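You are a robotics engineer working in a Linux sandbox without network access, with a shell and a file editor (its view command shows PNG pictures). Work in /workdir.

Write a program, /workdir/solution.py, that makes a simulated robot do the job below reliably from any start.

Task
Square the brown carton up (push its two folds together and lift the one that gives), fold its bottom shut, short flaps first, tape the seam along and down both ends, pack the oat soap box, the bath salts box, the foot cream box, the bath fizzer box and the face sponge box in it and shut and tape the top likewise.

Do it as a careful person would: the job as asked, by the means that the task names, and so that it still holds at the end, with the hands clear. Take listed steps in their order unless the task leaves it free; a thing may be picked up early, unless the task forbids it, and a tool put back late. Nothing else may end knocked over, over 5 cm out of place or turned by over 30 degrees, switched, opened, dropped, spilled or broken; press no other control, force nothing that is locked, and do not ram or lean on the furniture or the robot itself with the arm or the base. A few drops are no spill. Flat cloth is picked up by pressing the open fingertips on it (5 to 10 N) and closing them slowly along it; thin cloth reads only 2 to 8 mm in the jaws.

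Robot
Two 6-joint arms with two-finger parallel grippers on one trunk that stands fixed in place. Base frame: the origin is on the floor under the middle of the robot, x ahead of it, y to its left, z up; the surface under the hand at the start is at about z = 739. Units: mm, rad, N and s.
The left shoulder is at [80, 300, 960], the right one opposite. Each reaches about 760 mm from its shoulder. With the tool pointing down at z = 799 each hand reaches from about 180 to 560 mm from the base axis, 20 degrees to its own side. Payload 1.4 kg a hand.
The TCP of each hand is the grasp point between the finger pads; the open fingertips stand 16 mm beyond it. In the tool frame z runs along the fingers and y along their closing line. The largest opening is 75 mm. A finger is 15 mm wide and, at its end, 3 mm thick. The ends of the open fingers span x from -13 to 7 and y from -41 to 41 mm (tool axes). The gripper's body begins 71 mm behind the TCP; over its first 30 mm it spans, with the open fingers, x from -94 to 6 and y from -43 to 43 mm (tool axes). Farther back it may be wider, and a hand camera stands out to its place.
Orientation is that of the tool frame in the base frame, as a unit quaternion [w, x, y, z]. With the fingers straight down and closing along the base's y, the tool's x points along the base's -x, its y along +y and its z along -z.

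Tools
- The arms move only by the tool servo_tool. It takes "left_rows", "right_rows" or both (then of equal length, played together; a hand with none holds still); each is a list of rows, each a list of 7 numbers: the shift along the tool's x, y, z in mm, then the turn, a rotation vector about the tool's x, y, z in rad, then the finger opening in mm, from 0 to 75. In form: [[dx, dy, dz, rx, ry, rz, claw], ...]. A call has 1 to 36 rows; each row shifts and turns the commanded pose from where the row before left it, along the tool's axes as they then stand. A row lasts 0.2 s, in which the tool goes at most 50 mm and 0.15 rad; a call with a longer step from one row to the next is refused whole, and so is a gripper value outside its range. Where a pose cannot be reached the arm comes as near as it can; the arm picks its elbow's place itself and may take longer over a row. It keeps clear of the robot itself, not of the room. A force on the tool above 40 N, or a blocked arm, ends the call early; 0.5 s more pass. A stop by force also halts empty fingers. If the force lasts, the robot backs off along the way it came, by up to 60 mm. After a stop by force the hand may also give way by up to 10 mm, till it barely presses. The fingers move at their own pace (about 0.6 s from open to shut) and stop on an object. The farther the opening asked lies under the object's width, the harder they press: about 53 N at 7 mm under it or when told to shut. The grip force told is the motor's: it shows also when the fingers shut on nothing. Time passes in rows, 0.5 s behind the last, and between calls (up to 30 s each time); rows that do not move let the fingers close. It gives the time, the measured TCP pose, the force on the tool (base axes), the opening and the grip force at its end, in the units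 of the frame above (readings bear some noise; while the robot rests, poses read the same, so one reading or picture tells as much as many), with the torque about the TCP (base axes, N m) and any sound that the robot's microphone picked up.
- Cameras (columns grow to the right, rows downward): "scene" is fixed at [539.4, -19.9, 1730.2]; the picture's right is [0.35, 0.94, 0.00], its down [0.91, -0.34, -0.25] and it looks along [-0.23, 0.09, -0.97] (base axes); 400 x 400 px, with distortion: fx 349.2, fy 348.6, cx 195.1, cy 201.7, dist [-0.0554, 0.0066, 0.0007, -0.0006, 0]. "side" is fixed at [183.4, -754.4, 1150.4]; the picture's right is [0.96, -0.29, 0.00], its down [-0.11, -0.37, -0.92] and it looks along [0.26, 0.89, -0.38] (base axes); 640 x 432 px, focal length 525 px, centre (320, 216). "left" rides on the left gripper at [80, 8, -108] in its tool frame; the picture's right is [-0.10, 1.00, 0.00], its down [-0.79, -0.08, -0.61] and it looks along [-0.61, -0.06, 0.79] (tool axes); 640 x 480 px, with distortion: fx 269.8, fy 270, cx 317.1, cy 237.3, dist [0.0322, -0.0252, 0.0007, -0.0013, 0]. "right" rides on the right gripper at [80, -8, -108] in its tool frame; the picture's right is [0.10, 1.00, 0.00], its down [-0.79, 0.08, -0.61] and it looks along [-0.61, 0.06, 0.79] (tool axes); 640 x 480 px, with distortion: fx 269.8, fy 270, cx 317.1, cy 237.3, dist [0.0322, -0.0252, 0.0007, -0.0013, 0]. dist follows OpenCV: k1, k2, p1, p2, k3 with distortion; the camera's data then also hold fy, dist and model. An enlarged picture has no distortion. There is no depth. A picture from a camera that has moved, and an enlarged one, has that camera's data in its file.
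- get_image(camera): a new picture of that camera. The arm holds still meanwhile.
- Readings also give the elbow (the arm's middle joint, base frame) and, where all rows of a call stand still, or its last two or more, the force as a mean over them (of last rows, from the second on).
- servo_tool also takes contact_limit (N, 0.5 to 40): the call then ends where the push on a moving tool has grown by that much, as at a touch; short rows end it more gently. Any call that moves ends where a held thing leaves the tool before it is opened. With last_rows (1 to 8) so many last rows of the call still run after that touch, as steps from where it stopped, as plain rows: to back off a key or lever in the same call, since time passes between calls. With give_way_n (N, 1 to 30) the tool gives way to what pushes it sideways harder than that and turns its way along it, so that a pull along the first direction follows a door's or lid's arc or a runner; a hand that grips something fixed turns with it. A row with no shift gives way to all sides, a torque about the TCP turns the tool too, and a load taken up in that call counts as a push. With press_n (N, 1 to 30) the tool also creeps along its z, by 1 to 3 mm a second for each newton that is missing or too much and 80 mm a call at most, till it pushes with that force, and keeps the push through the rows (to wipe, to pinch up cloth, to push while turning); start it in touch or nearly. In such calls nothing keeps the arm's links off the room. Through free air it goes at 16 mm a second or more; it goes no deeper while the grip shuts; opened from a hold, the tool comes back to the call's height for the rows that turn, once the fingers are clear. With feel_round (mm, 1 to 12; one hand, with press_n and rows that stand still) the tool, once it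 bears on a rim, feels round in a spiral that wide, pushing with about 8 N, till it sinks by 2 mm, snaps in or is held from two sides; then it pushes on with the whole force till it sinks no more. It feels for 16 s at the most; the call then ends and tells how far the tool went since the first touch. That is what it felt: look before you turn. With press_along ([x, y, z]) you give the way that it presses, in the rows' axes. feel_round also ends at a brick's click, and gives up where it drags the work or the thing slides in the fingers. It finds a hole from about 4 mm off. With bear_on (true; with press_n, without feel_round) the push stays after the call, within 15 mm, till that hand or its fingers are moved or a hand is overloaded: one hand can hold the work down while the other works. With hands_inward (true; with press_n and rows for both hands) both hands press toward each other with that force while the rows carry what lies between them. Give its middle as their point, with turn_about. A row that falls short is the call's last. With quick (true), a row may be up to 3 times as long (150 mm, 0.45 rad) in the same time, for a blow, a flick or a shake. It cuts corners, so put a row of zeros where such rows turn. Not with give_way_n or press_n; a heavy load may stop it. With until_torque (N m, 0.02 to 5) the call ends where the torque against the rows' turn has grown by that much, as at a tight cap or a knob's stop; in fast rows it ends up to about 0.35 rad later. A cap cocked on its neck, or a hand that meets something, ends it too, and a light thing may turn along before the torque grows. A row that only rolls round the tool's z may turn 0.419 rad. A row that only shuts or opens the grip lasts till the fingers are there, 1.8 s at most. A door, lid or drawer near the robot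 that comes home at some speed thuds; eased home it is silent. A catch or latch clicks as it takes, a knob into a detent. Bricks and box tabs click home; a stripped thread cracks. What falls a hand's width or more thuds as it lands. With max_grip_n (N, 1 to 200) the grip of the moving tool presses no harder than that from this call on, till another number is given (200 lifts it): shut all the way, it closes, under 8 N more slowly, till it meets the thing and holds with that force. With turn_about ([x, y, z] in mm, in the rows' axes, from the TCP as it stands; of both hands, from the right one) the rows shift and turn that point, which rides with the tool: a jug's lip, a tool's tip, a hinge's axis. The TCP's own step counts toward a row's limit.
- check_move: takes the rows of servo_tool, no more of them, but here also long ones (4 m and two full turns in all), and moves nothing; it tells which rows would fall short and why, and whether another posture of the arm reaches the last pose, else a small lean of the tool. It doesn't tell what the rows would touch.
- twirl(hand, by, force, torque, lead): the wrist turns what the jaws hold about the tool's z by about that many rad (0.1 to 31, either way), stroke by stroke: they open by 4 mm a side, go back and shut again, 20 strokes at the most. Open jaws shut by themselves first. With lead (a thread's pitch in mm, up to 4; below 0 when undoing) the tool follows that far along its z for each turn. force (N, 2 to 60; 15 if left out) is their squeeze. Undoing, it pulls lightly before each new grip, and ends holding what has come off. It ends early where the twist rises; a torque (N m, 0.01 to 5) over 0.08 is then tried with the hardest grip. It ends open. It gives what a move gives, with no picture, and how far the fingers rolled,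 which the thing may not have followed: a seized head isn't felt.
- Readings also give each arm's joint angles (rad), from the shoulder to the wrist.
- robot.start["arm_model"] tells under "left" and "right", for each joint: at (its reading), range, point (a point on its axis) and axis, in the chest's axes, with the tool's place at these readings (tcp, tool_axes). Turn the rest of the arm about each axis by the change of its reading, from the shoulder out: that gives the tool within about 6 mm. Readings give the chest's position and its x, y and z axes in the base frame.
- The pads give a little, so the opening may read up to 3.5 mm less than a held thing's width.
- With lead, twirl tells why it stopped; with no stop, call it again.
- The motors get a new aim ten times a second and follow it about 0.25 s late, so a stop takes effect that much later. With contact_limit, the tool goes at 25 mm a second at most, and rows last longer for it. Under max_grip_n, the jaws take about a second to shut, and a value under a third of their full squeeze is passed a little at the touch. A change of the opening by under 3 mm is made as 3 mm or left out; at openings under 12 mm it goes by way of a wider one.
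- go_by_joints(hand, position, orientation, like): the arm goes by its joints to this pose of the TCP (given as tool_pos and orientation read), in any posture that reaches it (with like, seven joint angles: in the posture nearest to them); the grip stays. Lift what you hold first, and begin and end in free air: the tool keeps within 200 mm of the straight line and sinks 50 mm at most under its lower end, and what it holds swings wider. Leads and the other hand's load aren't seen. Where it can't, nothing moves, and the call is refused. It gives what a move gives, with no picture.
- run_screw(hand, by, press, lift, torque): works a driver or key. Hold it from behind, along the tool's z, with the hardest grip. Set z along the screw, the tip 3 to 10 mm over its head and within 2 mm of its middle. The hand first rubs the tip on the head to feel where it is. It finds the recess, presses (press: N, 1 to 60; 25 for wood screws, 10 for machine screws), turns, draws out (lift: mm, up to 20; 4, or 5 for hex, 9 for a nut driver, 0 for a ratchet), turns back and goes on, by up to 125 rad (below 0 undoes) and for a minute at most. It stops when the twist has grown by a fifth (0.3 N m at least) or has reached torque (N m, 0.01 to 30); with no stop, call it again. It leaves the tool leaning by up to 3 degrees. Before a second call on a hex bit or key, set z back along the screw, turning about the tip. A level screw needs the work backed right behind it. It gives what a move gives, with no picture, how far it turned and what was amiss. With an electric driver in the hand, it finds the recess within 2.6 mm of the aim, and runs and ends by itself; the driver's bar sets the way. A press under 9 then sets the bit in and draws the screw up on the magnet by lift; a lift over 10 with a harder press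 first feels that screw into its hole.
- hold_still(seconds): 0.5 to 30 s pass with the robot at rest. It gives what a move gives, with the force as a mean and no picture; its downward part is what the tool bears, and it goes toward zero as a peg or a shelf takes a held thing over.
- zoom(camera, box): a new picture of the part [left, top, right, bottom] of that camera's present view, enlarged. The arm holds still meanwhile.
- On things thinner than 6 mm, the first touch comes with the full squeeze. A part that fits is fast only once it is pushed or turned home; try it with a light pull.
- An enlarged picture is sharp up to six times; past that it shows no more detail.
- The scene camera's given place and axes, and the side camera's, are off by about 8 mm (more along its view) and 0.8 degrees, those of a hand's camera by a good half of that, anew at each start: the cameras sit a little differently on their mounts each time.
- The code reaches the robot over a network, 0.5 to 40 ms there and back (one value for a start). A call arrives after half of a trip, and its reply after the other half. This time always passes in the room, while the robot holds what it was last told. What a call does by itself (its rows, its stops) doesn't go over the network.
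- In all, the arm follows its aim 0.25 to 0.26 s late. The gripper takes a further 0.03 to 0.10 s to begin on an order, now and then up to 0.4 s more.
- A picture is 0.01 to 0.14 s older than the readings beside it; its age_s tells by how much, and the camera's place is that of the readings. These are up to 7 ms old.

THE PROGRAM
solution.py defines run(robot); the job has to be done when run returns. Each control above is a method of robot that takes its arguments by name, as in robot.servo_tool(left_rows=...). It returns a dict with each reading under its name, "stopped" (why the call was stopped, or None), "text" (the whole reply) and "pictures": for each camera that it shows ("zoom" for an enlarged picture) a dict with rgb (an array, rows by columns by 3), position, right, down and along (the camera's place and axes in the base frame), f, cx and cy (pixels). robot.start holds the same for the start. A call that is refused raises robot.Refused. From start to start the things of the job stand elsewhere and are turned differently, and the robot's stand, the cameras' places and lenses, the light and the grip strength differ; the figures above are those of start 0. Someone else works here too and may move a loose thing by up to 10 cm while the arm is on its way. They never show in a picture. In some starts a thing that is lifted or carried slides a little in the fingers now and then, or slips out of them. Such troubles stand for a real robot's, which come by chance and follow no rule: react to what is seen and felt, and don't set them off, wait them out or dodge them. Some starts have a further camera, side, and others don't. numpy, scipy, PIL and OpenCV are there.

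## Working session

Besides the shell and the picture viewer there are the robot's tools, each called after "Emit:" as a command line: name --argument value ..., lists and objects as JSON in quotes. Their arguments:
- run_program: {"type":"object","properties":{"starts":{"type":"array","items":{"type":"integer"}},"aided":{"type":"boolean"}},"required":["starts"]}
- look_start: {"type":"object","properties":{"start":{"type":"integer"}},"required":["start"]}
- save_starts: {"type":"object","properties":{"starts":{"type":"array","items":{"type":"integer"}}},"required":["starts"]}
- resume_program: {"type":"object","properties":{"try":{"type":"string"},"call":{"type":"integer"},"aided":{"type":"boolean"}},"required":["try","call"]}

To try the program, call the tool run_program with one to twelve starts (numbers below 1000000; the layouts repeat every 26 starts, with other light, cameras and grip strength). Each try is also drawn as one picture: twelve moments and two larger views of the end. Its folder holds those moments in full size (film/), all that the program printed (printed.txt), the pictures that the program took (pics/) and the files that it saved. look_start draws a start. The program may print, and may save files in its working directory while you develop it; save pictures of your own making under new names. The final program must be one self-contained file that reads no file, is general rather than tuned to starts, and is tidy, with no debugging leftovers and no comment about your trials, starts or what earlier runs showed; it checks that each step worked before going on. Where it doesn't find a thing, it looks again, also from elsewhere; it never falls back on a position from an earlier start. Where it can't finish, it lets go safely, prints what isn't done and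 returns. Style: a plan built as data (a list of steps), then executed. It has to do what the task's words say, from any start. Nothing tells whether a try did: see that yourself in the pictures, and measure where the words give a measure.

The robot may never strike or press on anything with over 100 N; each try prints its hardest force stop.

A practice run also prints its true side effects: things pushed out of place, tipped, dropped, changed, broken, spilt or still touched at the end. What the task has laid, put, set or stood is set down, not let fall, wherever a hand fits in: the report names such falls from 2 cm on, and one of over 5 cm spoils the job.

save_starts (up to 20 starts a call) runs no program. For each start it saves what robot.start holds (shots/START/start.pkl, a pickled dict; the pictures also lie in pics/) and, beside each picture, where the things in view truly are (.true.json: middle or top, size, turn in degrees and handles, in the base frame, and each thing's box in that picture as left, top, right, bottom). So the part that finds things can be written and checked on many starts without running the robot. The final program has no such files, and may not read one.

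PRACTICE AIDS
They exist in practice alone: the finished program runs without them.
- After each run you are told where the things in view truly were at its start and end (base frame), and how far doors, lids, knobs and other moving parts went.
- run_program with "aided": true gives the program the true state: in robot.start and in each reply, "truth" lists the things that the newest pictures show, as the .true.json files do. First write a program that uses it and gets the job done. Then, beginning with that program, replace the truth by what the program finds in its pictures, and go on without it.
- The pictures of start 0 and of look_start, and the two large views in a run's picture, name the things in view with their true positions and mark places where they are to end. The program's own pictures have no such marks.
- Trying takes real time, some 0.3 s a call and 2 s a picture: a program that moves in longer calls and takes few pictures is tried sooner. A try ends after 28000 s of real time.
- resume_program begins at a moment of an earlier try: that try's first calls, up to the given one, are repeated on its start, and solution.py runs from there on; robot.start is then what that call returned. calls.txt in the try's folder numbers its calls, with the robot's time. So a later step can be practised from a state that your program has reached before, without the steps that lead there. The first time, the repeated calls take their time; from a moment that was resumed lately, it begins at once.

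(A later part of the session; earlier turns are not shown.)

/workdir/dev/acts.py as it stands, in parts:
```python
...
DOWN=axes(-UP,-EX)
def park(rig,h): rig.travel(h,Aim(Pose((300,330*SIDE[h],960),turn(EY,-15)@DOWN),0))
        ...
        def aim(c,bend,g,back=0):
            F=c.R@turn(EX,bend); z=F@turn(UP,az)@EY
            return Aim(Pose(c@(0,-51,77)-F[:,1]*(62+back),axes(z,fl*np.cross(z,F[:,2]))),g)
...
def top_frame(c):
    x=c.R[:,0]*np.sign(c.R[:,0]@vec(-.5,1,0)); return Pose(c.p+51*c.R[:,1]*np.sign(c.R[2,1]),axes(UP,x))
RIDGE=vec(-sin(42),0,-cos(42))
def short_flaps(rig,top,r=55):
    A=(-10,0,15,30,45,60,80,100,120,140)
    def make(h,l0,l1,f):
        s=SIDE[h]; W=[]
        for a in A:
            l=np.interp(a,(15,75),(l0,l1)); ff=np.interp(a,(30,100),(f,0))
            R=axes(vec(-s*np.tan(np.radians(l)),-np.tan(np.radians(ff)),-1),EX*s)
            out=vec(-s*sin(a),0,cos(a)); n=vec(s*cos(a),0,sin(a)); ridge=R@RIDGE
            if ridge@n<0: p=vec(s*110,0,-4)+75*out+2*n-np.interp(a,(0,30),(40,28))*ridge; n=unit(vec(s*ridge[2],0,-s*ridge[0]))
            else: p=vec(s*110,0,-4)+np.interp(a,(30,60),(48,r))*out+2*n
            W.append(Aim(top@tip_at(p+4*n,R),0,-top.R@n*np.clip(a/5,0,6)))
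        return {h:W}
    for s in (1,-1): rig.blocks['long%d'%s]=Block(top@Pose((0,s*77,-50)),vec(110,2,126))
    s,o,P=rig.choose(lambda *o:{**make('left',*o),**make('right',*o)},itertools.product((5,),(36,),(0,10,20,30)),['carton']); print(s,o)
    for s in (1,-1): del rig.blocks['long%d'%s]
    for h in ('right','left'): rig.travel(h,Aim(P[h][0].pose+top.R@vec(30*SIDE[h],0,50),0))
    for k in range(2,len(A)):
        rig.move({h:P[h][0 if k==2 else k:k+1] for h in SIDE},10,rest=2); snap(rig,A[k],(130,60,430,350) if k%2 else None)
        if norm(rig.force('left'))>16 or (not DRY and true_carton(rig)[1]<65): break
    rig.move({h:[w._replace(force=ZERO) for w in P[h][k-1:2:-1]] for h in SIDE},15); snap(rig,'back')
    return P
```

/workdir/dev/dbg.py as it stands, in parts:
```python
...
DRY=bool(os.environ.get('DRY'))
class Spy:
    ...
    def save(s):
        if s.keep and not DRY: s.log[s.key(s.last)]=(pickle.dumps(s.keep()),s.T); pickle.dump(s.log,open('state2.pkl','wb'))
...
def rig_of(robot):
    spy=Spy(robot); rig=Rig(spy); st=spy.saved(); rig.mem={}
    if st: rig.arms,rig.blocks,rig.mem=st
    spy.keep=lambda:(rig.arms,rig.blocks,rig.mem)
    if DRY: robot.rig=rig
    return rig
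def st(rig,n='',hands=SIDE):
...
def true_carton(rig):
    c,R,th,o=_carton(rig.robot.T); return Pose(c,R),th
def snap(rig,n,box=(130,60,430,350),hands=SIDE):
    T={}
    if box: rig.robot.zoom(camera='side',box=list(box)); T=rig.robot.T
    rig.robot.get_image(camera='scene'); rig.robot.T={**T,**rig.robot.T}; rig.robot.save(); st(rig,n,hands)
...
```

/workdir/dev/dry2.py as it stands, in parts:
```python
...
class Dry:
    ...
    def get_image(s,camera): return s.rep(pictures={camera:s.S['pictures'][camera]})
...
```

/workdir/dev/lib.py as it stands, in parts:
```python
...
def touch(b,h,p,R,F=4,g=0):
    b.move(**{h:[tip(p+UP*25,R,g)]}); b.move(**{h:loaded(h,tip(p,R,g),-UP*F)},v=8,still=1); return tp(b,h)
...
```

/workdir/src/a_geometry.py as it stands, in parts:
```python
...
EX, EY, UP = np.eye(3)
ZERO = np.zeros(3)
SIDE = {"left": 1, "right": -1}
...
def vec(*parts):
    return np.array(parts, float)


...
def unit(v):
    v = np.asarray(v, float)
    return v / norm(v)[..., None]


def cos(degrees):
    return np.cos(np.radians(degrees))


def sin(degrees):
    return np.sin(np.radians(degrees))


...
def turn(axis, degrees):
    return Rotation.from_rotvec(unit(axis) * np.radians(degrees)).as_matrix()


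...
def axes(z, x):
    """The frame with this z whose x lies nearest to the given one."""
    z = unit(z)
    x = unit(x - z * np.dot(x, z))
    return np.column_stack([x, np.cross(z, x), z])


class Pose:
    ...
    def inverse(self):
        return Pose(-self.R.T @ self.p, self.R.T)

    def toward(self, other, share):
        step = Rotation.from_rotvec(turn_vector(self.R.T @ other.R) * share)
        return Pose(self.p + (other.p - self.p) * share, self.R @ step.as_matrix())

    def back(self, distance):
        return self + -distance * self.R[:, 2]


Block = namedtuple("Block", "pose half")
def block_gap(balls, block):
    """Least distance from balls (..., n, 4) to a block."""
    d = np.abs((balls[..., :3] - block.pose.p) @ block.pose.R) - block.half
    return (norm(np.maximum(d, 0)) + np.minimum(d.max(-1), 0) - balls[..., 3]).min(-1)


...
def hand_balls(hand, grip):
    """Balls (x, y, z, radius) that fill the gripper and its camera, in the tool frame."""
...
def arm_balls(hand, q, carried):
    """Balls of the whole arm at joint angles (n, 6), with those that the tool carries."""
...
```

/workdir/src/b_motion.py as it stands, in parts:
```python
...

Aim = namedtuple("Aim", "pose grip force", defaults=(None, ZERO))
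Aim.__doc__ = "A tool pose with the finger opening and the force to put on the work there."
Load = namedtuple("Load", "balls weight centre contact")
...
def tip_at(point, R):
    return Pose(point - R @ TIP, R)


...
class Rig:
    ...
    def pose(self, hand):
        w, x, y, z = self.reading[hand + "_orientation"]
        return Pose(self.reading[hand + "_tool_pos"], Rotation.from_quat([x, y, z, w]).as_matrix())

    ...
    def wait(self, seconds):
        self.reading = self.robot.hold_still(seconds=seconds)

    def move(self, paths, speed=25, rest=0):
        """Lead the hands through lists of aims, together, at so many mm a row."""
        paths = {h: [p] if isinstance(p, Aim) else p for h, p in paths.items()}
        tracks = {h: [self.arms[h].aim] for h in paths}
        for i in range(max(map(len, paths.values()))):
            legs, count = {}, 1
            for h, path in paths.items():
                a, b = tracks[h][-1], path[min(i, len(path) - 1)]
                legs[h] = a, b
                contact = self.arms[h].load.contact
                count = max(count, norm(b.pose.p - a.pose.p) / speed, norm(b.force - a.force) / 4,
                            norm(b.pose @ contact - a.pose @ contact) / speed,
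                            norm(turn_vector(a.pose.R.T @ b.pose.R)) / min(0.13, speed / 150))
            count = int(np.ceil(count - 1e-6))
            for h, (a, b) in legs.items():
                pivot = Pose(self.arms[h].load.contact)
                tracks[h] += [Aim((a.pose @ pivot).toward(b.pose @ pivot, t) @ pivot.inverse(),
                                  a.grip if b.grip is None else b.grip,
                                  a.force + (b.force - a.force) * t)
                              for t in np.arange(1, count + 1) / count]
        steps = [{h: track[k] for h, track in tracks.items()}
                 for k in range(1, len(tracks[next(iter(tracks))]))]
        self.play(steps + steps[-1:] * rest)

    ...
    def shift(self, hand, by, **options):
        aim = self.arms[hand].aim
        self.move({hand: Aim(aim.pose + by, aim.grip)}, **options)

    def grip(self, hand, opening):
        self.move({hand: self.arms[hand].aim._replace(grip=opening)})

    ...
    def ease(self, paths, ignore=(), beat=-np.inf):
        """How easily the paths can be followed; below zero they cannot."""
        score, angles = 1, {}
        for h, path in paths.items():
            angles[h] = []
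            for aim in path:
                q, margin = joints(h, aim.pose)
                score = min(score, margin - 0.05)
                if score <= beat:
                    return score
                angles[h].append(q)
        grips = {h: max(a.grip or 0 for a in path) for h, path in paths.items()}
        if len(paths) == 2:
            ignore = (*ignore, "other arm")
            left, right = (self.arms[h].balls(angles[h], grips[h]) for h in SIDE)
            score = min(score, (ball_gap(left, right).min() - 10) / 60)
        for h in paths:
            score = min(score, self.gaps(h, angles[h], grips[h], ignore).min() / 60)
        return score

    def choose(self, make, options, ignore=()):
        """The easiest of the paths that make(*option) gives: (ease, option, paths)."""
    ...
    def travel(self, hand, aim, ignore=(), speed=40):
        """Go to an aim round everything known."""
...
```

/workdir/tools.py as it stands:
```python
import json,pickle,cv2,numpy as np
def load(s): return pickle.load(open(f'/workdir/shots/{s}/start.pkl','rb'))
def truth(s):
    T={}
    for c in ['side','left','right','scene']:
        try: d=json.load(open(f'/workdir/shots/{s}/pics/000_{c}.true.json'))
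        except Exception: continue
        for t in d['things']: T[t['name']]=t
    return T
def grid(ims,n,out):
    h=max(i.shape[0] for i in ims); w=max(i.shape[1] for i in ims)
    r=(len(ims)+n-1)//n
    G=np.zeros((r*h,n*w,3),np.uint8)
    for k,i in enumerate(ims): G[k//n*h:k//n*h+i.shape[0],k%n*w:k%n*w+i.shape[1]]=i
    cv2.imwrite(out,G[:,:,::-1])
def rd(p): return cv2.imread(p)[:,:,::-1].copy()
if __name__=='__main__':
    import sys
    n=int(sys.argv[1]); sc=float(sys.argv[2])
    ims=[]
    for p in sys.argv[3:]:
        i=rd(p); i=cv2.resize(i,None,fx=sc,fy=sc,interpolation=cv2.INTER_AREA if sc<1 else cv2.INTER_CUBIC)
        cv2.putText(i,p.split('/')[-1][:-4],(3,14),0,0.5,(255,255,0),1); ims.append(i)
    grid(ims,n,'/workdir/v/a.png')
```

View /workdir/v/a.png

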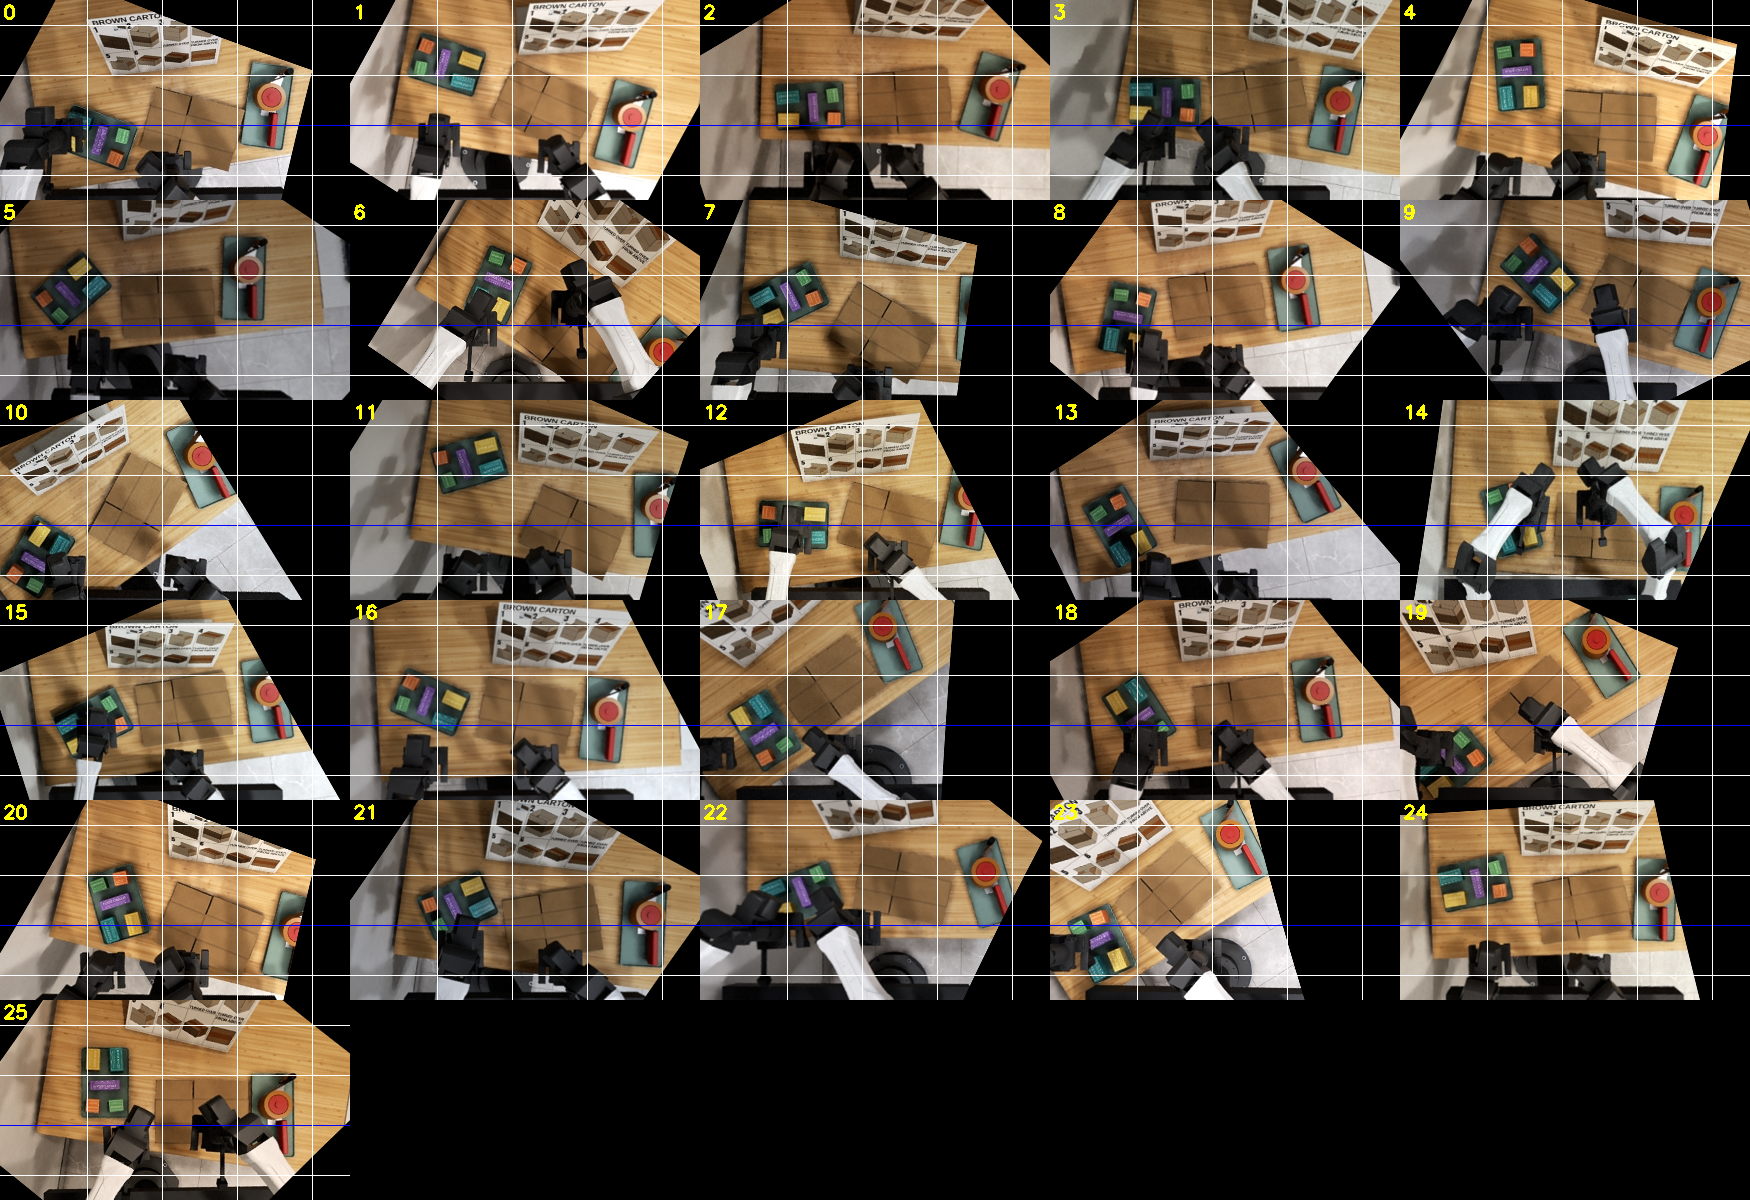

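```bash
cd /workdir && python3 - <<'E'
s=open('dev/acts.py').read()
s=s[:s.index('RIDGE=')]+'''RIDGE=vec(-sin(42),0,-cos(42))
SA=(-10,0,15,30,45,60,80,100,120,138)
def short_path(top,h,l0,l1,f,f1=0):
    s=SIDE[h]; W=[]
    for a in SA:
        l=np.interp(a,(15,75),(l0,l1)); ff=np.interp(a,(30,100),(f,f1))
        R=axes(vec(-s*np.tan(np.radians(l)),-np.tan(np.radians(ff)),-1),EX*s)
        out=vec(-s*sin(a),0,cos(a)); n=vec(s*cos(a),0,sin(a)); ridge=R@RIDGE
        if ridge@n<0: p=vec(s*110,0,-4)+75*out+2*n-np.interp(a,(0,30),(36,26))*ridge; n=unit(vec(s*ridge[2],0,-s*ridge[0]))
        else: p=vec(s*110,0,-4)+np.interp(a,(30,60),(50,55))*out+2*n
        W.append(Aim(top@tip_at(p+4*n,R),0,-top.R@n*np.clip(a/5,0,6)))
    return {h:[Aim(W[0].pose+top.R@vec(40*s,0,25),0)]+W}
def short_flaps(rig,top):
    for s in (1,-1): rig.blocks['long%d'%s]=Block(top@Pose((0,s*77,-50)),vec(110,2,126))
    s,o,P=rig.choose(lambda *o:{**short_path(top,'left',*o),**short_path(top,'right',*o)},itertools.product((5,),(36,),(0,10,20,30)),['carton']); print(s,o)
    for s in (1,-1): del rig.blocks['long%d'%s]
    for h in ('right','left'): rig.travel(h,P[h][0])
    rig.move(P,10,rest=2); snap(rig,'in')
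    rig.move({h:[w._replace(force=ZERO) for w in P[h][-2:3:-1]] for h in SIDE},15); snap(rig,'back')
def long_path(top,h,l,f,roll):
    s=-SIDE[h]; W=[]
    R=axes(vec(np.tan(np.radians(f)),-s*np.tan(np.radians(l)),-1),EY*s)@turn(UP,roll)
    for a in (-10,0,20,40,60,75,90):
        out=vec(0,-s*sin(a),cos(a)); n=vec(0,s*cos(a),sin(a))
        W.append(Aim(top@tip_at(vec(0,s*77,0)+50*out+5*n,R),0,-top.R@n*np.clip(a/3,0,8)))
    return {h:[Aim(W[0].pose+top.R@vec(0,40*s,10),0)]+W}
def carry(rig,first,last):
    """move the standing carton by a long flap; first,last = top frames"""
    def make(h,s,az,fl):
        z=turn(EY,az)@-UP; g=Pose((0,s*77,62),axes(z,fl*np.cross(z,EY))); up=vec(0,0,4)
        return {h:[Aim((first@g).back(70),60),Aim(first@g,60),Aim(first@g,0)]+[Aim(first.toward(last,t)@g+up,0) for t in np.linspace(0,1,5)]+[Aim(last@g+-up,0),Aim(last@g+-up,40),Aim((last@g).back(70),40)]}
    s,o,P=rig.choose(make,itertools.product(SIDE,(1,-1),range(-50,51,10),(1,-1)),['carton','other arm']); print('carry',s,o)
    (h,W),=P.items(); park(rig,OTHER[h]); rig.travel(h,W[0]); rig.move({h:W[1:3]},rest=2); rig.move({h:W[3:-1]},15,rest=2); rig.move({h:W[-1]})
    rig.blocks['carton']=Block(last+-51*UP,vec(116,79,126))
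def gun_at(p,X,lam):
    x=-X*sin(lam)-UP*cos(lam); y=-X*cos(lam)+UP*sin(lam); return Pose(p,np.c_[x,y,np.cross(x,y)])
def gun_grasp(s,L,flip): return Pose((-s,46,0),axes(vec(sin(L),0,-cos(L)),-flip*vec(cos(L),0,sin(L))))
GUN_BALLS=np.array([(0,0,z,13) for z in (-18,0,18)]+[(-12,22,z,10) for z in (-18,18)]+[(-45,15,0,30),(-102,70,0,58)]+[(x,46,0,17) for x in range(-170,-290,-28)],float)
def gun_load(g):
    i=g.inverse(); return Load(np.c_[i@GUN_BALLS[:,:3],GUN_BALLS[:,3]],5,i@(-125,55,-3),i.p)
def view(rig,h,target,eye):
    cam=axes(vec(-.61,-.06*SIDE[h],.79),vec(-.1*SIDE[h],1,0)); d=unit(target-eye)
    def make(a):
        R=axes(d,turn(d,a)@vec(.01,-1,0))@cam.T; return {h:[Aim(Pose(eye-R@vec(80,8*SIDE[h],-108),R),75)]}
    s,o,P=rig.choose(make,[(a,) for a in range(-180,180,15)]); assert s>0,('no view',s)
    rig.travel(h,P[h][0]); return rig.robot.get_image(camera=h)['pictures'][h]
def true_gun(rig,guess):
    G=rig.robot.T.get('red tape gun')
    if not G or DRY: return guess
    print('gun',G['centre'],G['yaw'],G['tilt'],G['handles']); R=turn(UP,G['yaw']); return Pose(G['handles'][0]-R@vec(-237,46,0),R)
def pick_gun(rig,gun,g):
    h='right'; rig.travel(h,Aim(gun@g+UP*80,60)); rig.move({h:[Aim(gun@g,60),Aim(gun@g,0)]},15,rest=3); rig.arms[h].load=gun_load(g); rig.shift(h,UP*60,speed=15); st(rig,'picked',[h])
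def put_gun(rig,gun,g):
    h='right'; rig.move({h:[Aim(gun@g+UP*50),Aim(gun@g+UP*10)]}); rig.move({h:Aim(gun@g,0,-UP*5)},6,rest=1); rig.arms[h].load=NO_LOAD; rig.arms[h].aim=Aim(gun@g,0); rig.grip(h,60); rig.shift(h,UP*100)
def tape_line(top,lam0=5,lam1=62,down=50):
    """(roller centre, normal, lambda)"""
    L=[(vec(-126,0,-down),-EX,lam0),(vec(-126,0,-20),-EX,lam0)]
    for a in (0,30,60,90): n=vec(-cos(a),0,sin(a)); L.append((vec(-114,0,3)+12*n,n,lam0))
    for x in (-70,-30,10,60): L.append((vec(x,0,15),UP,np.interp(x,(-30,114),(lam0,lam1))))
    for a in (90,60,30,0): n=vec(cos(a),0,sin(a)); L.append((vec(114,0,3)+12*n,n,lam1))
    L+=[(vec(126,0,-20),EX,lam1),(vec(126,0,-down),EX,lam1)]
    return [(gun_at(top@p,top.R[:,0],l),top.R@n) for p,n,l in L]
'''
open('dev/acts.py','w').write(s)
E
cat > /tmp/scan.py <<'E'
import sys,os; os.environ['DRY']='1'; sys.path[:0]=['/workdir/dev','/workdir']
from acts import *
import tools
class R: start=tools.load(4)
rig=Rig(R); rig.blocks['table']=Block(Pose((900,0,686)),vec(750,1200,50))
g=gun_grasp(195,22,-1)
for x in (380,450,520):
  for y in (-150,-50,50):
    o=[]
    for az in (70,90,110,130,150,170):
        top=Pose((x,y,914),turn(UP,az)); ig=['other arm']
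        s=min(rig.choose(lambda *o:short_path(top,h,*o),itertools.product((5,),(36,),(0,15,30),(0,10)),ig)[0] for h in SIDE)
        l=min(rig.choose(lambda *o:long_path(top,h,*o),itertools.product((35,),(-50,-25,0,25),(-90,0,90)),ig)[0] for h in SIDE)
        t=rig.ease({'right':[Aim(p@g,0) for p,n in tape_line(top)]},ig)
        t2=rig.ease({'right':[Aim(p@g,0) for p,n in tape_line(top+-UP*73)]},ig)
        o.append('%d:%3d%4d%4d%4d'%(az,*[max(-99,100*v) for v in (s,l,t,t2)]))
    print(x,'%4d'%y,' | '.join(o))
E
python3 /tmp/scan.py
```

```text
380 -150 70: 34 -99 -99 -99 | 90: 33 -67 -44 -29 | 110:  5 -22  14   6 | 130:-25  29 -67 -67 | 150:-53  62 -69 -69 | 170:-81  62  -3 -19
380  -50 70: 54 -88 -99 -99 | 90: 66 -50 -99 -99 | 110: 34 -14 -16   0 | 130: -4  47 -61 -62 | 150:-41  70 -99 -99 | 170:-71  80 -66 -66
380   50 70: 34 -82 -99 -99 | 90: 66 -56 -99 -99 | 110: 54   5 -81 -68 | 130: 22  48 -57 -58 | 150:-40  74 -99 -99 | 170:-57  60 -99 -99
450 -150 70:  0 -99 -99 -99 | 90: 10 -97 -33 -18 | 110: -4 -31  26  26 | 130:-35  13  23   9 | 150:-66  48  -3  -3 | 170:-79  66 -39 -27
450  -50 70: 28 -99 -99 -99 | 90: 53 -94 -99 -92 | 110: 30 -26  -9   5 | 130: -9   5  10   9 | 150:-53  64 -32 -32 | 170:-72  85 -28  -3
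450   50 70: 30 -99 -99 -99 | 90: 53 -86 -99 -99 | 110: 28 -30 -73 -61 | 130:-20   6   3  -2 | 150:-48  67 -32 -32 | 170:-82  84 -34 -26
520 -150 70:-37 -99 -99 -99 | 90:-16 -99 -40 -26 | 110:-27 -73  38  38 | 130:-51  -9  20  49 | 150:-72  40 -24   1 | 170:-97  47 -78 -54
520  -50 70:-11 -99 -99 -99 | 90: 23 -99 -99 -92 | 110:  2 -64 -15  -2 | 130:-36 -13  23  52 | 150:-71  27 -18   6 | 170:-99  68 -68 -44
520   50 70:  2 -99 -99 -99 | 90: 23 -99 -99 -99 | 110:-11 -73 -77 -66 | 130:-51 -35   7  20 | 150:-90  26 -26  -2 | 170:-99  79 -73 -51
```

```bash
cd /workdir && cat >> dev/acts.py <<'E'
def long_flaps(rig,top):
    P={}
    for h in SIDE:
        s,o,p=rig.choose(lambda *o:long_path(top,h,*o),itertools.product((50,),(-20,0,20),(0,)),['carton','other arm']); print(h,s,o); P.update(p)
    print(rig.ease(P,['carton']))
    for h in ('right','left'): rig.travel(h,P[h][0])
    for a,b in ((1,4),(4,6),(6,8)): rig.move({h:P[h][a:b] for h in SIDE},10,rest=2); snap(rig,b)
    rig.move({h:[w._replace(force=ZERO) for w in P[h][-2:1:-1]] for h in SIDE},15); snap(rig,'back')
E
cat > solution.py <<'E'
import sys; sys.path.insert(0,'/workdir/dev')
from acts import *
def run(robot):
    rig=rig_of(robot); rig.move({h:Aim(rig.arms[h].aim.pose+vec(0,70*SIDE[h],40),0) for h in SIDE}); snap(rig,'s',None); c,th=true_carton(rig)
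    top=Pose((475,-70,914),turn(UP,137)); carry(rig,top_frame(c),top); snap(rig,'carried',None)
    if not DRY: top=top_frame(true_carton(rig)[0])
    long_flaps(rig,top); park(rig,'left')
    view(rig,'right',vec(300,-570,760),vec(290,-540,1050))
    gun=true_gun(rig,Pose((470,-660,772),turn(UP,-12))); rig.mem['gun']=gun; rig.robot.save()
E
python3 dev/dry2.py 4 40 123
```

```text
carry 0.4456387102912341 ('left', 1, 50, 1)
left -0.6502005083318257 (50, -20, 0)
right 0.785904198936189 (50, 0, 0)
-0.6502005083318257
  ! left [7] margin -0.39 -0.03 gap 57
  ! left [7] margin -0.36 -0.03 gap 58
  ! left [7] margin -0.22 -0.03 gap 56
  ! left [7] margin -0.14 -0.03 gap 40
  ! left [7] margin -0.42 -0.03 gap 57
dry ok: cpu 0.3 robot 39 s
```

```bash
cd /workdir && python3 - <<'E'
s=open('dev/acts.py').read()
a=s.index("    P={}\n    for h in SIDE:\n        s,o,p=rig.choose(lambda *o:long_path"); b=s.index("    for h in ('right','left'): rig.travel(h,P[h][0])\n    for a,b")
s=s[:a]+"    s,o,P=pair(rig,lambda h,*o:long_path(top,h,*o),[o for o in itertools.product((30,40,50),(-60,-45,-25,0,25),(-90,0,90)) if o[2] or o[0]==50],['carton']); print('long',s,o)\n"+s[b:]
s+='''def pair(rig,make,options,ignore,keep=8):
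    best={}
    for h in SIDE:
        L=[(o,make(h,*o)) for o in options]; best[h]=sorted(L,key=lambda e:-rig.ease(e[1],[*ignore,'other arm'],-.3))[:keep]
    s,o,P=rig.choose(lambda a,b:{**a[1],**b[1]},itertools.product(best['left'],best['right']),ignore); return s,(o[0][0],o[1][0]),P
'''
open('dev/acts.py','w').write(s)
E
python3 dev/dry2.py 4 40 123
```

```text
carry 0.4456387102912341 ('left', 1, 50, 1)
long 0.5004010529274012 ((30, -60, -90), (40, 0, 90))
dry ok: cpu 0.3 robot 37 s
```

Emit:
resume_program --try "040_start4" --call 123 --aided true

```text
start 4: the program ran to its end; ended at 152 s after 25 calls; force stops 0; side effects: none; picture: runs/041_start4/film.png
truly, at the start (base frame, mm): brown carton middle [420.0, -104.0, 738.0], turned -93.0 degrees; oat soap box middle [530.0, 124.0, 759.0], turned 3.0 degrees; brown carton inside top [375.0, -101.0, 815.0], turned -93.0 degrees; bath salts box middle [524.0, 213.0, 762.0], turned 8.0 degrees; foot cream box middle [625.0, 177.0, 759.0], turned -83.0 degrees; bath fizzer box middle [709.0, 139.0, 763.0], turned -89.0 degrees; face sponge box middle [699.0, 228.0, 758.0], turned -80.0 degrees; brown carton left bottom flap middle [337.0, -64.0, 745.0], turned to 0.0 degrees (shut 90.0, open 0.0); brown carton front bottom flap middle [331.0, -99.0, 738.0], turned to 0.0 degrees (shut 90.0, open 0.0); brown carton left wall middle [422.0, -69.0, 745.0], turned to 2.0 degrees (shut 90.0, open 0.0); brown carton back bottom flap middle [322.0, -248.0, 747.0], turned to 0.0 degrees (shut 90.0, open 0.0); brown carton back wall middle [411.0, -254.0, 747.0], turned to 178.0 degrees (shut 90.0, open 0.0); brown carton right bottom flap middle [324.0, -283.0, 741.0], turned to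 -0.0 degrees (shut 90.0, open 0.0); brown carton left top flap middle [507.0, -74.0, 745.0], turned to 0.0 degrees (shut 90.0, open 0.0); brown carton front top flap middle [508.0, -109.0, 738.0], turned to 0.0 degrees (shut 90.0, open 0.0); brown carton right wall middle [409.0, -289.0, 741.0], turned to 2.0 degrees (shut 90.0, open 0.0)
truly, at the end (base frame, mm): brown carton middle [464.0, -132.0, 863.0], turned -37.0 degrees; oat soap box middle [530.0, 124.0, 759.0], turned 3.0 degrees; brown carton inside top [510.0, -71.0, 908.0], turned -37.0 degrees; bath salts box middle [524.0, 213.0, 762.0], turned 8.0 degrees; foot cream box middle [625.0, 177.0, 759.0], turned -83.0 degrees; bath fizzer box middle [709.0, 139.0, 763.0], turned -89.0 degrees; face sponge box middle [699.0, 228.0, 758.0], turned -80.0 degrees; red tape gun middle [360.0, -545.0, 772.0], turned -18.0 degrees; tape tray middle [360.0, -544.0, 743.0], turned -110.0 degrees; brown carton left wall middle [422.0, -6.0, 863.0], turned to 88.0 degrees (shut 90.0, open 0.0); brown carton left bottom flap middle [452.0, -29.0, 917.0], turned to 79.6 degrees (shut 90.0, open 0.0); brown carton left top flap middle [422.0, -6.0, 778.0], turned to 0.0 degrees (shut 90.0, open 0.0); gift tray middle [611.0, 176.0, 743.0], turned -85.0 degrees; brown carton back bottom flap middle [558.0, -14.0, 952.0], turned to 3.5 degrees (shut 90.0, open 0.0); brown carton back wall middle [560.0, -12.0, 863.0], turned to 92.0 degrees (shut 90.0, open 0.0)
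truly, parts that move: brown carton left bottom flap turns from 90 (shut) to 0 (open) degrees: 0 at the start, 0 to 145.6 on the way, 79.6 at the end; brown carton front bottom flap turns from 90 (shut) to 0 (open) degrees: 0 at the start, -1.5 to 14.1 on the way, 1.5 at the end; brown carton left wall turns from 90 (shut) to 0 (open) degrees: 2 at the start, 2 to 90.2 on the way, 88 at the end; brown carton back bottom flap turns from 90 (shut) to 0 (open) degrees: 0 at the start, -2.1 to 15.3 on the way, 3.5 at the end; brown carton back wall turns from 90 (shut) to 0 (open) degrees: 178 at the start, 89.8 to 178 on the way, 92 at the end; brown carton right bottom flap turns from 90 (shut) to 0 (open) degrees: -0 at the start, -0 to 145.1 on the way, 77.2 at the end; brown carton left top flap turns from 90 (shut) to 0 (open) degrees: 0 at the start, 0 to 0 on the way, 0 at the end; brown carton front top flap turns from 90 (shut) to 0 (open) degrees: 0 at the start, -0.2 to 2.2 on the way, -0.2 at the end
s L e[ 2 -1  0] F[ 1 -1  1] w0 R e[-1 -1  0] F[-1  0 -1] w0 c[377 -62 863] u-93 w-89 th87 kb-2 lb80 rb77
carry 0.4456387102912341 ('left', 1, 50, 1)
carried L e[ 1 -1  1] F[ 1 -1  0] w40 R e[ 1 -1  0] F[0 0 0] w0 c[494 -77 863] u-45 w-89 th87 kb-2 fb-2 lb80 rb77
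long 0.2994473813816414 ((30, -60, -90), (30, -25, 90))
4 L e[-2  2 -4] F[6 4 2] w0 R e[ 1 -1  5] F[-6 -6  2] w0 c[493 -77 863] u-45 w-89 th89 kb8 fb14 lb80 rb77 kt1
/workdir/dev/dbg.py:47: RuntimeWarning: invalid value encountered in arcsin
  c,th=true_carton(rig); o.append('c%s u%d w%d th%d'%(np.round(c.p).astype(int),heading(c.R[:,0]),np.degrees(np.arcsin(c.R[2,1])),th))
6 L e[14 17 13] F[ 6  8 12] w0 R e[-32 -29 -29] F[-5 -6  5] w0 kb15 fb3 lb80 rb78 ft2
8 L e[27 27 39] F[ 0 11 19] w0 R e[-37 -34  -7] F[-6 -5 17] w0 c[495 -76 863] u-45 w-89 th90 kb15 fb2 lb80 rb78 kt2
back L e[1 0 4] F[0 0 1] w0 R e[-1 -1  1] F[1 0 0] w0 c[493 -76 863] u-44 w-90 th88 kb4 fb2 lb80 rb77 kt1
gun [360.0, -545.0, 772.0] -18.0 0 [[266.0, -533.0, 772.0]]
```

```bash
cd /workdir
sed -i 's/np.arcsin(c.R\[2,1\])/np.arcsin(np.clip(c.R[2,1],-1,1))/' dev/dbg.py
cat > solution.py <<'E'
import sys; sys.path.insert(0,'/workdir/dev')
from acts import *
def run(robot):
    rig=rig_of(robot); snap(rig,'s',None); c,th=true_carton(rig); top=top_frame(c)
    P={h:short_path(top,h,5,36,20)[h] for h in SIDE}
    for t in (0,0,10,30,60,120):
        rig.move({h:P[h][5:] for h in SIDE},12)
        for k in range(0,t,30): rig.wait(min(30,t))
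        snap(rig,'in',None); rig.move({h:[w._replace(force=ZERO) for w in P[h][-2:4:-1]] for h in SIDE},15,rest=3); snap(rig,t,None,[])
    rig.wait(30); snap(rig,'later',None,[])
E
python3 dev/dry2.py 4 40 123
```

```text
dry ok: cpu 0.2 robot 37 s
```

Emit:
resume_program --try "040_start4" --call 123 --aided true

```text
start 4: the program ran to its end; ended at 406 s after 35 calls; force stops 0; side effects: none; picture: runs/042_start4/film.png
truly, at the start (base frame, mm): brown carton middle [420.0, -104.0, 738.0], turned -93.0 degrees; oat soap box middle [530.0, 124.0, 759.0], turned 3.0 degrees; brown carton inside top [375.0, -101.0, 815.0], turned -93.0 degrees; bath salts box middle [524.0, 213.0, 762.0], turned 8.0 degrees; foot cream box middle [625.0, 177.0, 759.0], turned -83.0 degrees; bath fizzer box middle [709.0, 139.0, 763.0], turned -89.0 degrees; face sponge box middle [699.0, 228.0, 758.0], turned -80.0 degrees; brown carton left bottom flap middle [337.0, -64.0, 745.0], turned to 0.0 degrees (shut 90.0, open 0.0); brown carton front bottom flap middle [331.0, -99.0, 738.0], turned to 0.0 degrees (shut 90.0, open 0.0); brown carton left wall middle [422.0, -69.0, 745.0], turned to 2.0 degrees (shut 90.0, open 0.0); brown carton back bottom flap middle [322.0, -248.0, 747.0], turned to 0.0 degrees (shut 90.0, open 0.0); brown carton back wall middle [411.0, -254.0, 747.0], turned to 178.0 degrees (shut 90.0, open 0.0); brown carton right bottom flap middle [324.0, -283.0, 741.0], turned to -0.0 degrees (shut 90.0, open 0.0); brown carton left top flap middle [507.0, -74.0, 745.0], turned to 0.0 degrees (shut 90.0, open 0.0); brown carton front top flap middle [508.0, -109.0, 738.0], turned to 0.0 degrees (shut 90.0, open 0.0);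 brown carton right wall middle [409.0, -289.0, 741.0], turned to 2.0 degrees (shut 90.0, open 0.0)
truly, at the end (base frame, mm): brown carton middle [304.0, -52.0, 863.0], turned -93.0 degrees; oat soap box middle [530.0, 124.0, 759.0], turned 3.0 degrees; brown carton inside top [380.0, -57.0, 908.0], turned -93.0 degrees; bath salts box middle [524.0, 213.0, 762.0], turned 8.0 degrees; foot cream box middle [625.0, 177.0, 759.0], turned -83.0 degrees; bath fizzer box middle [709.0, 139.0, 763.0], turned -89.0 degrees; face sponge box middle [699.0, 228.0, 758.0], turned -80.0 degrees; brown carton left bottom flap middle [383.0, 13.0, 910.0], turned to 88.9 degrees (shut 90.0, open 0.0); brown carton right bottom flap middle [377.0, -134.0, 911.0], turned to 88.3 degrees (shut 90.0, open 0.0); brown carton left wall middle [387.0, 51.0, 863.0], turned to 87.4 degrees (shut 90.0, open 0.0); brown carton right wall middle [373.0, -172.0, 863.0], turned to 87.4 degrees (shut 90.0, open 0.0); brown carton front bottom flap middle [303.0, -52.0, 952.0], turned to -0.6 degrees (shut 90.0, open 0.0); brown carton back bottom flap middle [458.0, -68.0, 952.0], turned to -2.1 degrees (shut 90.0, open 0.0); brown carton back wall middle [456.0, -68.0, 863.0], turned to 92.6 degrees (shut 90.0, open 0.0); brown carton left top flap middle [387.0, 51.0, 778.0], turned to 0.0 degrees (shut 90.0, open 0.0); brown carton right top flap middle [373.0, -172.0, 778.0], turned to -0.0 degrees (shut 90.0, open 0.0)
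truly, parts that move: brown carton left bottom flap turns from 90 (shut) to 0 (open) degrees: 0 at the start, 0 to 146.8 on the way, 88.9 at the end; brown carton front bottom flap turns from 90 (shut) to 0 (open) degrees: 0 at the start, -0.6 to 0 on the way, -0.6 at the end; brown carton left wall turns from 90 (shut) to 0 (open) degrees: 2 at the start, 2 to 87.5 on the way, 87.4 at the end; brown carton back bottom flap turns from 90 (shut) to 0 (open) degrees: 0 at the start, -2.1 to 0 on the way, -2.1 at the end; brown carton back wall turns from 90 (shut) to 0 (open) degrees: 178 at the start, 92.5 to 178 on the way, 92.6 at the end; brown carton right bottom flap turns from 90 (shut) to 0 (open) degrees: -0 at the start, -0 to 146.2 on the way, 88.3 at the end; brown carton left top flap turns from 90 (shut) to 0 (open) degrees: 0 at the start, 0 to 0 on the way, 0 at the end; brown carton front top flap turns from 90 (shut) to 0 (open) degrees: 0 at the start, 0 to 0 on the way, 0 at the end
s L e[1 1 1] F[-1  1 -2] w0 R e[-1 -2  1] F[-2 -1  0] w0 c[377 -62 863] u-93 w-89 th87 kb-2 lb80 rb77
in L e[-3  3  2] F[ 1 -6  8] w0 R e[-6 -8 -1] F[-1  4  3] w0 c[379 -62 863] u-93 w-89 th87 kb-2 lb146 rb146
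0 c[377 -62 863] u-93 w-89 th87 kb-2 lb83 rb81
in L e[-4  3  1] F[-2 -5  8] w0 R e[-5 -8 -1] F[0 5 4] w0 c[379 -62 863] u-93 w-89 th87 kb-2 lb146 rb146
0 c[377 -62 863] u-93 w-89 th87 kb-2 lb85 rb83
in L e[-5  4  2] F[-1 -5  6] w0 R e[-4 -8 -1] F[0 4 4] w0 c[379 -62 863] u-92 w-89 th87 kb-2 lb147 rb146
10 c[378 -62 863] u-93 w-89 th87 kb-2 lb96 rb97
in L e[-4  4  0] F[-1 -5  5] w0 R e[-4 -7 -1] F[1 4 5] w0 c[379 -62 863] u-93 w-89 th87 kb-2 lb147 rb146
30 c[378 -61 863] u-93 w-89 th87 kb-2 lb95 rb95
in L e[-4  4  2] F[-1 -4  5] w0 R e[-2 -7 -1] F[1 4 5] w0 c[380 -61 863] u-93 w-90 th87 kb-2 lb146 rb146
60 c[379 -60 863] u-93 w-90 th87 kb-2 lb96 rb96
in L e[-4  4  0] F[ 0 -5  5] w0 R e[-3 -6  0] F[1 4 5] w0 c[382 -60 863] u-93 w-89 th87 kb-2 lb146 rb145
120 c[380 -60 863] u-93 w-89 th87 kb-2 lb89 rb88
later c[380 -60 863] u-93 w-89 th87 kb-2 lb89 rb88
```

```bash
cd /workdir
cat > solution.py <<'E'
import sys; sys.path.insert(0,'/workdir/dev')
from acts import *
def run(robot):
    rig=rig_of(robot); rig.move({h:Aim(rig.arms[h].aim.pose+vec(0,70*SIDE[h],40),0) for h in SIDE}); snap(rig,'s',None); c,th=true_carton(rig)
    top=Pose((465,-70,914),turn(UP,137)); carry(rig,top_frame(c),top); snap(rig,'carried',None)
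    if not DRY: top=top_frame(true_carton(rig)[0])
    long_flaps(rig,top); rig.move({h:Aim(rig.arms[h].aim.pose.back(50),0) for h in SIDE}); park(rig,'left'); del rig.blocks['gun']
    R=turn(UP,-18); gun=Pose(vec(266,-533,772)-R@vec(-237,46,0),R); rig.mem['gun']=gun
    g=gun_grasp(195,0,1); pick_gun(rig,gun,g); g2=gun_grasp(195,22,-1)
    def at(a): R=turn(UP,a); return Pose(gun@(-125,46,0)-R@vec(-125,46,0),R)
    s,o,P=rig.choose(lambda a:{'right':[Aim(at(a)@k+UP*z,0) for k in (g,g2) for z in (0,80)]},[(a,) for a in range(-180,180,5)],['table']); print(s,o)
    put_gun(rig,at(*o),g); rig.robot.get_image(camera='right'); gun2=true_gun(rig,at(*o)); rig.mem['gun2']=gun2
    pick_gun(rig,gun2,g2); snap(rig,'end',None)
E
tail -1 runs/042_start4/calls.txt; python3 dev/dry2.py 4 42 158
```

```text
158 406.4 s get_image
carry 0.4814513713055389 ('left', 1, 50, 1)
long 0.5587620962674259 ((30, -60, -90), (40, 0, 90))
0.5079031913010674 (-110,)
  ! right [12] margin 0.78 0.79 gap -11
  ! right [12] margin 0.79 0.79 gap -21
dry ok: cpu 0.4 robot 55 s
```

```bash
cd /workdir && python3 - <<'E'
s=open('dev/acts.py').read()
s=s.replace("[(-45,15,0,30),(-102,70,0,58)]","[(-45,15,0,28)]+[(-102+29*cos(a),70+29*sin(a),0,28) for a in range(0,360,45)]")
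open('dev/acts.py','w').write(s)
E
sed -i 's/range(-180,180,5)/range(0,50,5)/' solution.py;  python3 dev/dry2.py 4 42 158
```

```text
carry 0.4814513713055389 ('left', 1, 50, 1)
long 0.5587620962674259 ((30, -60, -90), (40, 0, 90))
0.506772865849497 (30,)
dry ok: cpu 0.4 robot 54 s
```

Emit:
resume_program --try "042_start4" --call 158 --aided true

```text
start 4: the program ran to its end; ended at 465 s after 36 calls; force stops 0; side effects: parcel gun is still touched; picture: runs/043_start4/film.png
truly, at the start (base frame, mm): brown carton middle [420.0, -104.0, 738.0], turned -93.0 degrees; oat soap box middle [530.0, 124.0, 759.0], turned 3.0 degrees; brown carton inside top [375.0, -101.0, 815.0], turned -93.0 degrees; bath salts box middle [524.0, 213.0, 762.0], turned 8.0 degrees; foot cream box middle [625.0, 177.0, 759.0], turned -83.0 degrees; bath fizzer box middle [709.0, 139.0, 763.0], turned -89.0 degrees; face sponge box middle [699.0, 228.0, 758.0], turned -80.0 degrees; brown carton left bottom flap middle [337.0, -64.0, 745.0], turned to 0.0 degrees (shut 90.0, open 0.0); brown carton front bottom flap middle [331.0, -99.0, 738.0], turned to 0.0 degrees (shut 90.0, open 0.0); brown carton left wall middle [422.0, -69.0, 745.0], turned to 2.0 degrees (shut 90.0, open 0.0); brown carton back bottom flap middle [322.0, -248.0, 747.0], turned to 0.0 degrees (shut 90.0, open 0.0); brown carton back wall middle [411.0, -254.0, 747.0], turned to 178.0 degrees (shut 90.0, open 0.0); brown carton right bottom flap middle [324.0, -283.0, 741.0], turned to -0.0 degrees (shut 90.0, open 0.0); brown carton left top flap middle [507.0, -74.0, 745.0], turned to 0.0 degrees (shut 90.0, open 0.0); brown carton front top flap middle [508.0, -109.0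, 738.0], turned to 0.0 degrees (shut 90.0, open 0.0); brown carton right wall middle [409.0, -289.0, 741.0], turned to 2.0 degrees (shut 90.0, open 0.0)
truly, at the end (base frame, mm): brown carton middle [418.0, -149.0, 863.0], turned -40.0 degrees; oat soap box middle [530.0, 124.0, 759.0], turned 3.0 degrees; brown carton inside top [468.0, -91.0, 908.0], turned -40.0 degrees; bath salts box middle [524.0, 213.0, 762.0], turned 8.0 degrees; foot cream box middle [625.0, 177.0, 759.0], turned -83.0 degrees; bath fizzer box middle [709.0, 139.0, 763.0], turned -89.0 degrees; face sponge box middle [699.0, 228.0, 758.0], turned -80.0 degrees; red tape gun middle [355.0, -562.0, 831.0], turned 29.0 degrees; tape tray middle [360.0, -544.0, 743.0], turned -110.0 degrees; brown carton left wall middle [385.0, -21.0, 863.0], turned to 87.4 degrees (shut 90.0, open 0.0); brown carton left bottom flap middle [413.0, -47.0, 910.0], turned to 90.0 degrees (shut 90.0, open 0.0); brown carton left top flap middle [385.0, -21.0, 778.0], turned to 0.0 degrees (shut 90.0, open 0.0); gift tray middle [611.0, 176.0, 743.0], turned -85.0 degrees; brown carton back bottom flap middle [519.0, -40.0, 951.0], turned to 8.2 degrees (shut 90.0, open 0.0); brown carton back wall middle [522.0, -36.0, 863.0], turned to 92.6 degrees (shut 90.0, open 0.0)
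truly, parts that move: brown carton left bottom flap turns from 90 (shut) to 0 (open) degrees: 0 at the start, 0 to 146.8 on the way, 90 at the end; brown carton front bottom flap turns from 90 (shut) to 0 (open) degrees: 0 at the start, -1.5 to 90.3 on the way, 46.4 at the end; brown carton left wall turns from 90 (shut) to 0 (open) degrees: 2 at the start, 2 to 87.5 on the way, 87.4 at the end; brown carton back bottom flap turns from 90 (shut) to 0 (open) degrees: 0 at the start, -2.1 to 23 on the way, 8.2 at the end; brown carton back wall turns from 90 (shut) to 0 (open) degrees: 178 at the start, 92.5 to 178 on the way, 92.6 at the end; brown carton right bottom flap turns from 90 (shut) to 0 (open) degrees: -0 at the start, -0 to 146.2 on the way, 89.8 at the end; brown carton left top flap turns from 90 (shut) to 0 (open) degrees: 0 at the start, 0 to 0 on the way, 0 at the end; brown carton front top flap turns from 90 (shut) to 0 (open) degrees: 0 at the start, -0.7 to 7.9 on the way, 1.3 at the end
s L e[ 1 -1 -1] F[ 1 -1  1] w0 R e[ 0  1 -2] F[0 0 0] w0 c[380 -60 863] u-93 w-89 th87 kb-2 lb89 rb88
carry 0.4814513713055389 ('left', 1, 50, 1)
carried L e[ 1 -2  1] F[ 2 -2  1] w40 R e[ 2  1 -1] F[0 0 1] w0 c[484 -76 863] u-45 w-89 th87 kb-2 fb-2 lb89 rb88
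long 0.36133812290153666 ((30, -60, -90), (30, -25, 90))
4 L e[-1  1 -2] F[7 4 2] w0 R e[0 2 2] F[-7 -5  1] w0 c[484 -76 863] u-45 w-89 th87 kb8 fb16 lb89 rb88
6 L e[11 11 13] F[ 4  5 12] w0 R e[-5 -2 -5] F[-3 -3  6] w0 c[478 -82 863] u-45 w-89 th87 kb15 fb64 lb89 rb88 kt-6 ft6
8 L e[21 24 -1] F[5 3 8] w0 R e[-9 -7 -3] F[-2 -1 12] w0 c[476 -84 863] u-45 w-89 th87 kb23 fb90 lb90 rb90 kt-6 ft8
back L e[0 0 2] F[-2  1  0] w0 R e[2 1 2] F[ 1  1 -1] w0 c[470 -93 863] u-40 w-89 th87 kb8 fb46 lb90 rb90 kt-1 ft1
picked R e[ 2 -2 -1] F[ 0  1 -4] w22 c[469 -95 864] u-42 w-89 th87 kb8 lb90 ft1
0.506772865849497 (30,)
gun [352.0, -560.0, 772.0] 29.0 0 [[278.0, -620.0, 772.0]]
picked R e[6 1 4] F[ 0  0 -6] w22 c[470 -93 863] u-40 w-89 th87 kb8 lb90
end L e[ 3 -1  0] F[0 0 0] w0 R e[6 1 4] F[ 0  0 -6] w22 c[470 -93 863] u-40 w-89 th87 kb8 lb90
```

```bash
cd /workdir && python3 - <<'E'
s=open('src/b_motion.py').read()
s=s.replace('''Aim = namedtuple("Aim", "pose grip force", defaults=(None, ZERO))
Aim.__doc__ = "A tool pose with the finger opening and the force to put on the work there."''','''Aim = namedtuple("Aim", "pose grip force near", defaults=(None, ZERO, ()))
Aim.__doc__ = """A tool pose, the finger opening, the force to put on the work there,
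and the blocks that nothing but the fingertips may touch."""''')
s=s.replace('''        grips = {h: max(''','''        for h, path in paths.items():
            for aim, q in zip(path, angles[h]):
                if aim.near and score > beat:
                    balls = hand_balls(h, aim.grip)
                    balls = arm_balls(h, q[None], balls[balls[:, 2] < -10])
                    score = min(score, *(block_gap(balls, block)[0] / 25 for block in aim.near))
        if score <= beat:
            return score
        grips = {h: max(''')
open('src/b_motion.py','w').write(s)
s=open('dev/acts.py').read()
a=s.index('def long_path'); b=s.index('def carry')
s=s[:a]+'''TURNS=[turn(UP,az)@turn(EY,-t)@turn(UP,r-az)@DOWN for t in (0,15,30,45,60,75) for az in np.linspace(0,360,max(1,round(22*sin(t))),endpoint=False) for r in range(0,360,30)]
def long_flap(top,s,a): return Block(top@Pose((0,s*77,0),turn(EX,s*a))@Pose((0,0,37.5)),vec(112,2,37.5))
def long_path(top,h,R):
    s=-SIDE[h]; W=[]
    for a in (-10,0,20,40,60,75,90):
        out=vec(0,-s*sin(a),cos(a)); n=vec(0,s*cos(a),sin(a))
        W.append(Aim(tip_at(top@(vec(0,s*77,0)+52*out+5*n),R),0,-top.R@n*np.clip(a/2,0,8),[long_flap(top,s,a)] if a in (0,90) else ()))
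    return {h:[Aim(W[0].pose+top.R@vec(0,40*s,10),0)]+W}
'''+s[b:]
s=s.replace("[o for o in itertools.product((30,40,50),(-60,-45,-25,0,25),(-90,0,90)) if o[2] or o[0]==50],['carton']); print('long',s,o)","[(R,) for R in TURNS],['carton']); print('long',s,[(R[0][:,2],R[0][:,0]) for R in o])")
open('dev/acts.py','w').write(s)
E
python3 dev/dry2.py 4 42 158
```

```text
carry 0.4814513713055389 ('left', 1, 50, 1)
long 0.30355686258956666 [(array([ 0.1, -1. , -0.3]), array([ 0.1,  0.3, -1. ])), (array([ 0.5,  0.7, -0.5]), array([-0.2, -0.4, -0.9]))]
0.506772865849497 (30,)
dry ok: cpu 1.5 robot 56 s
```

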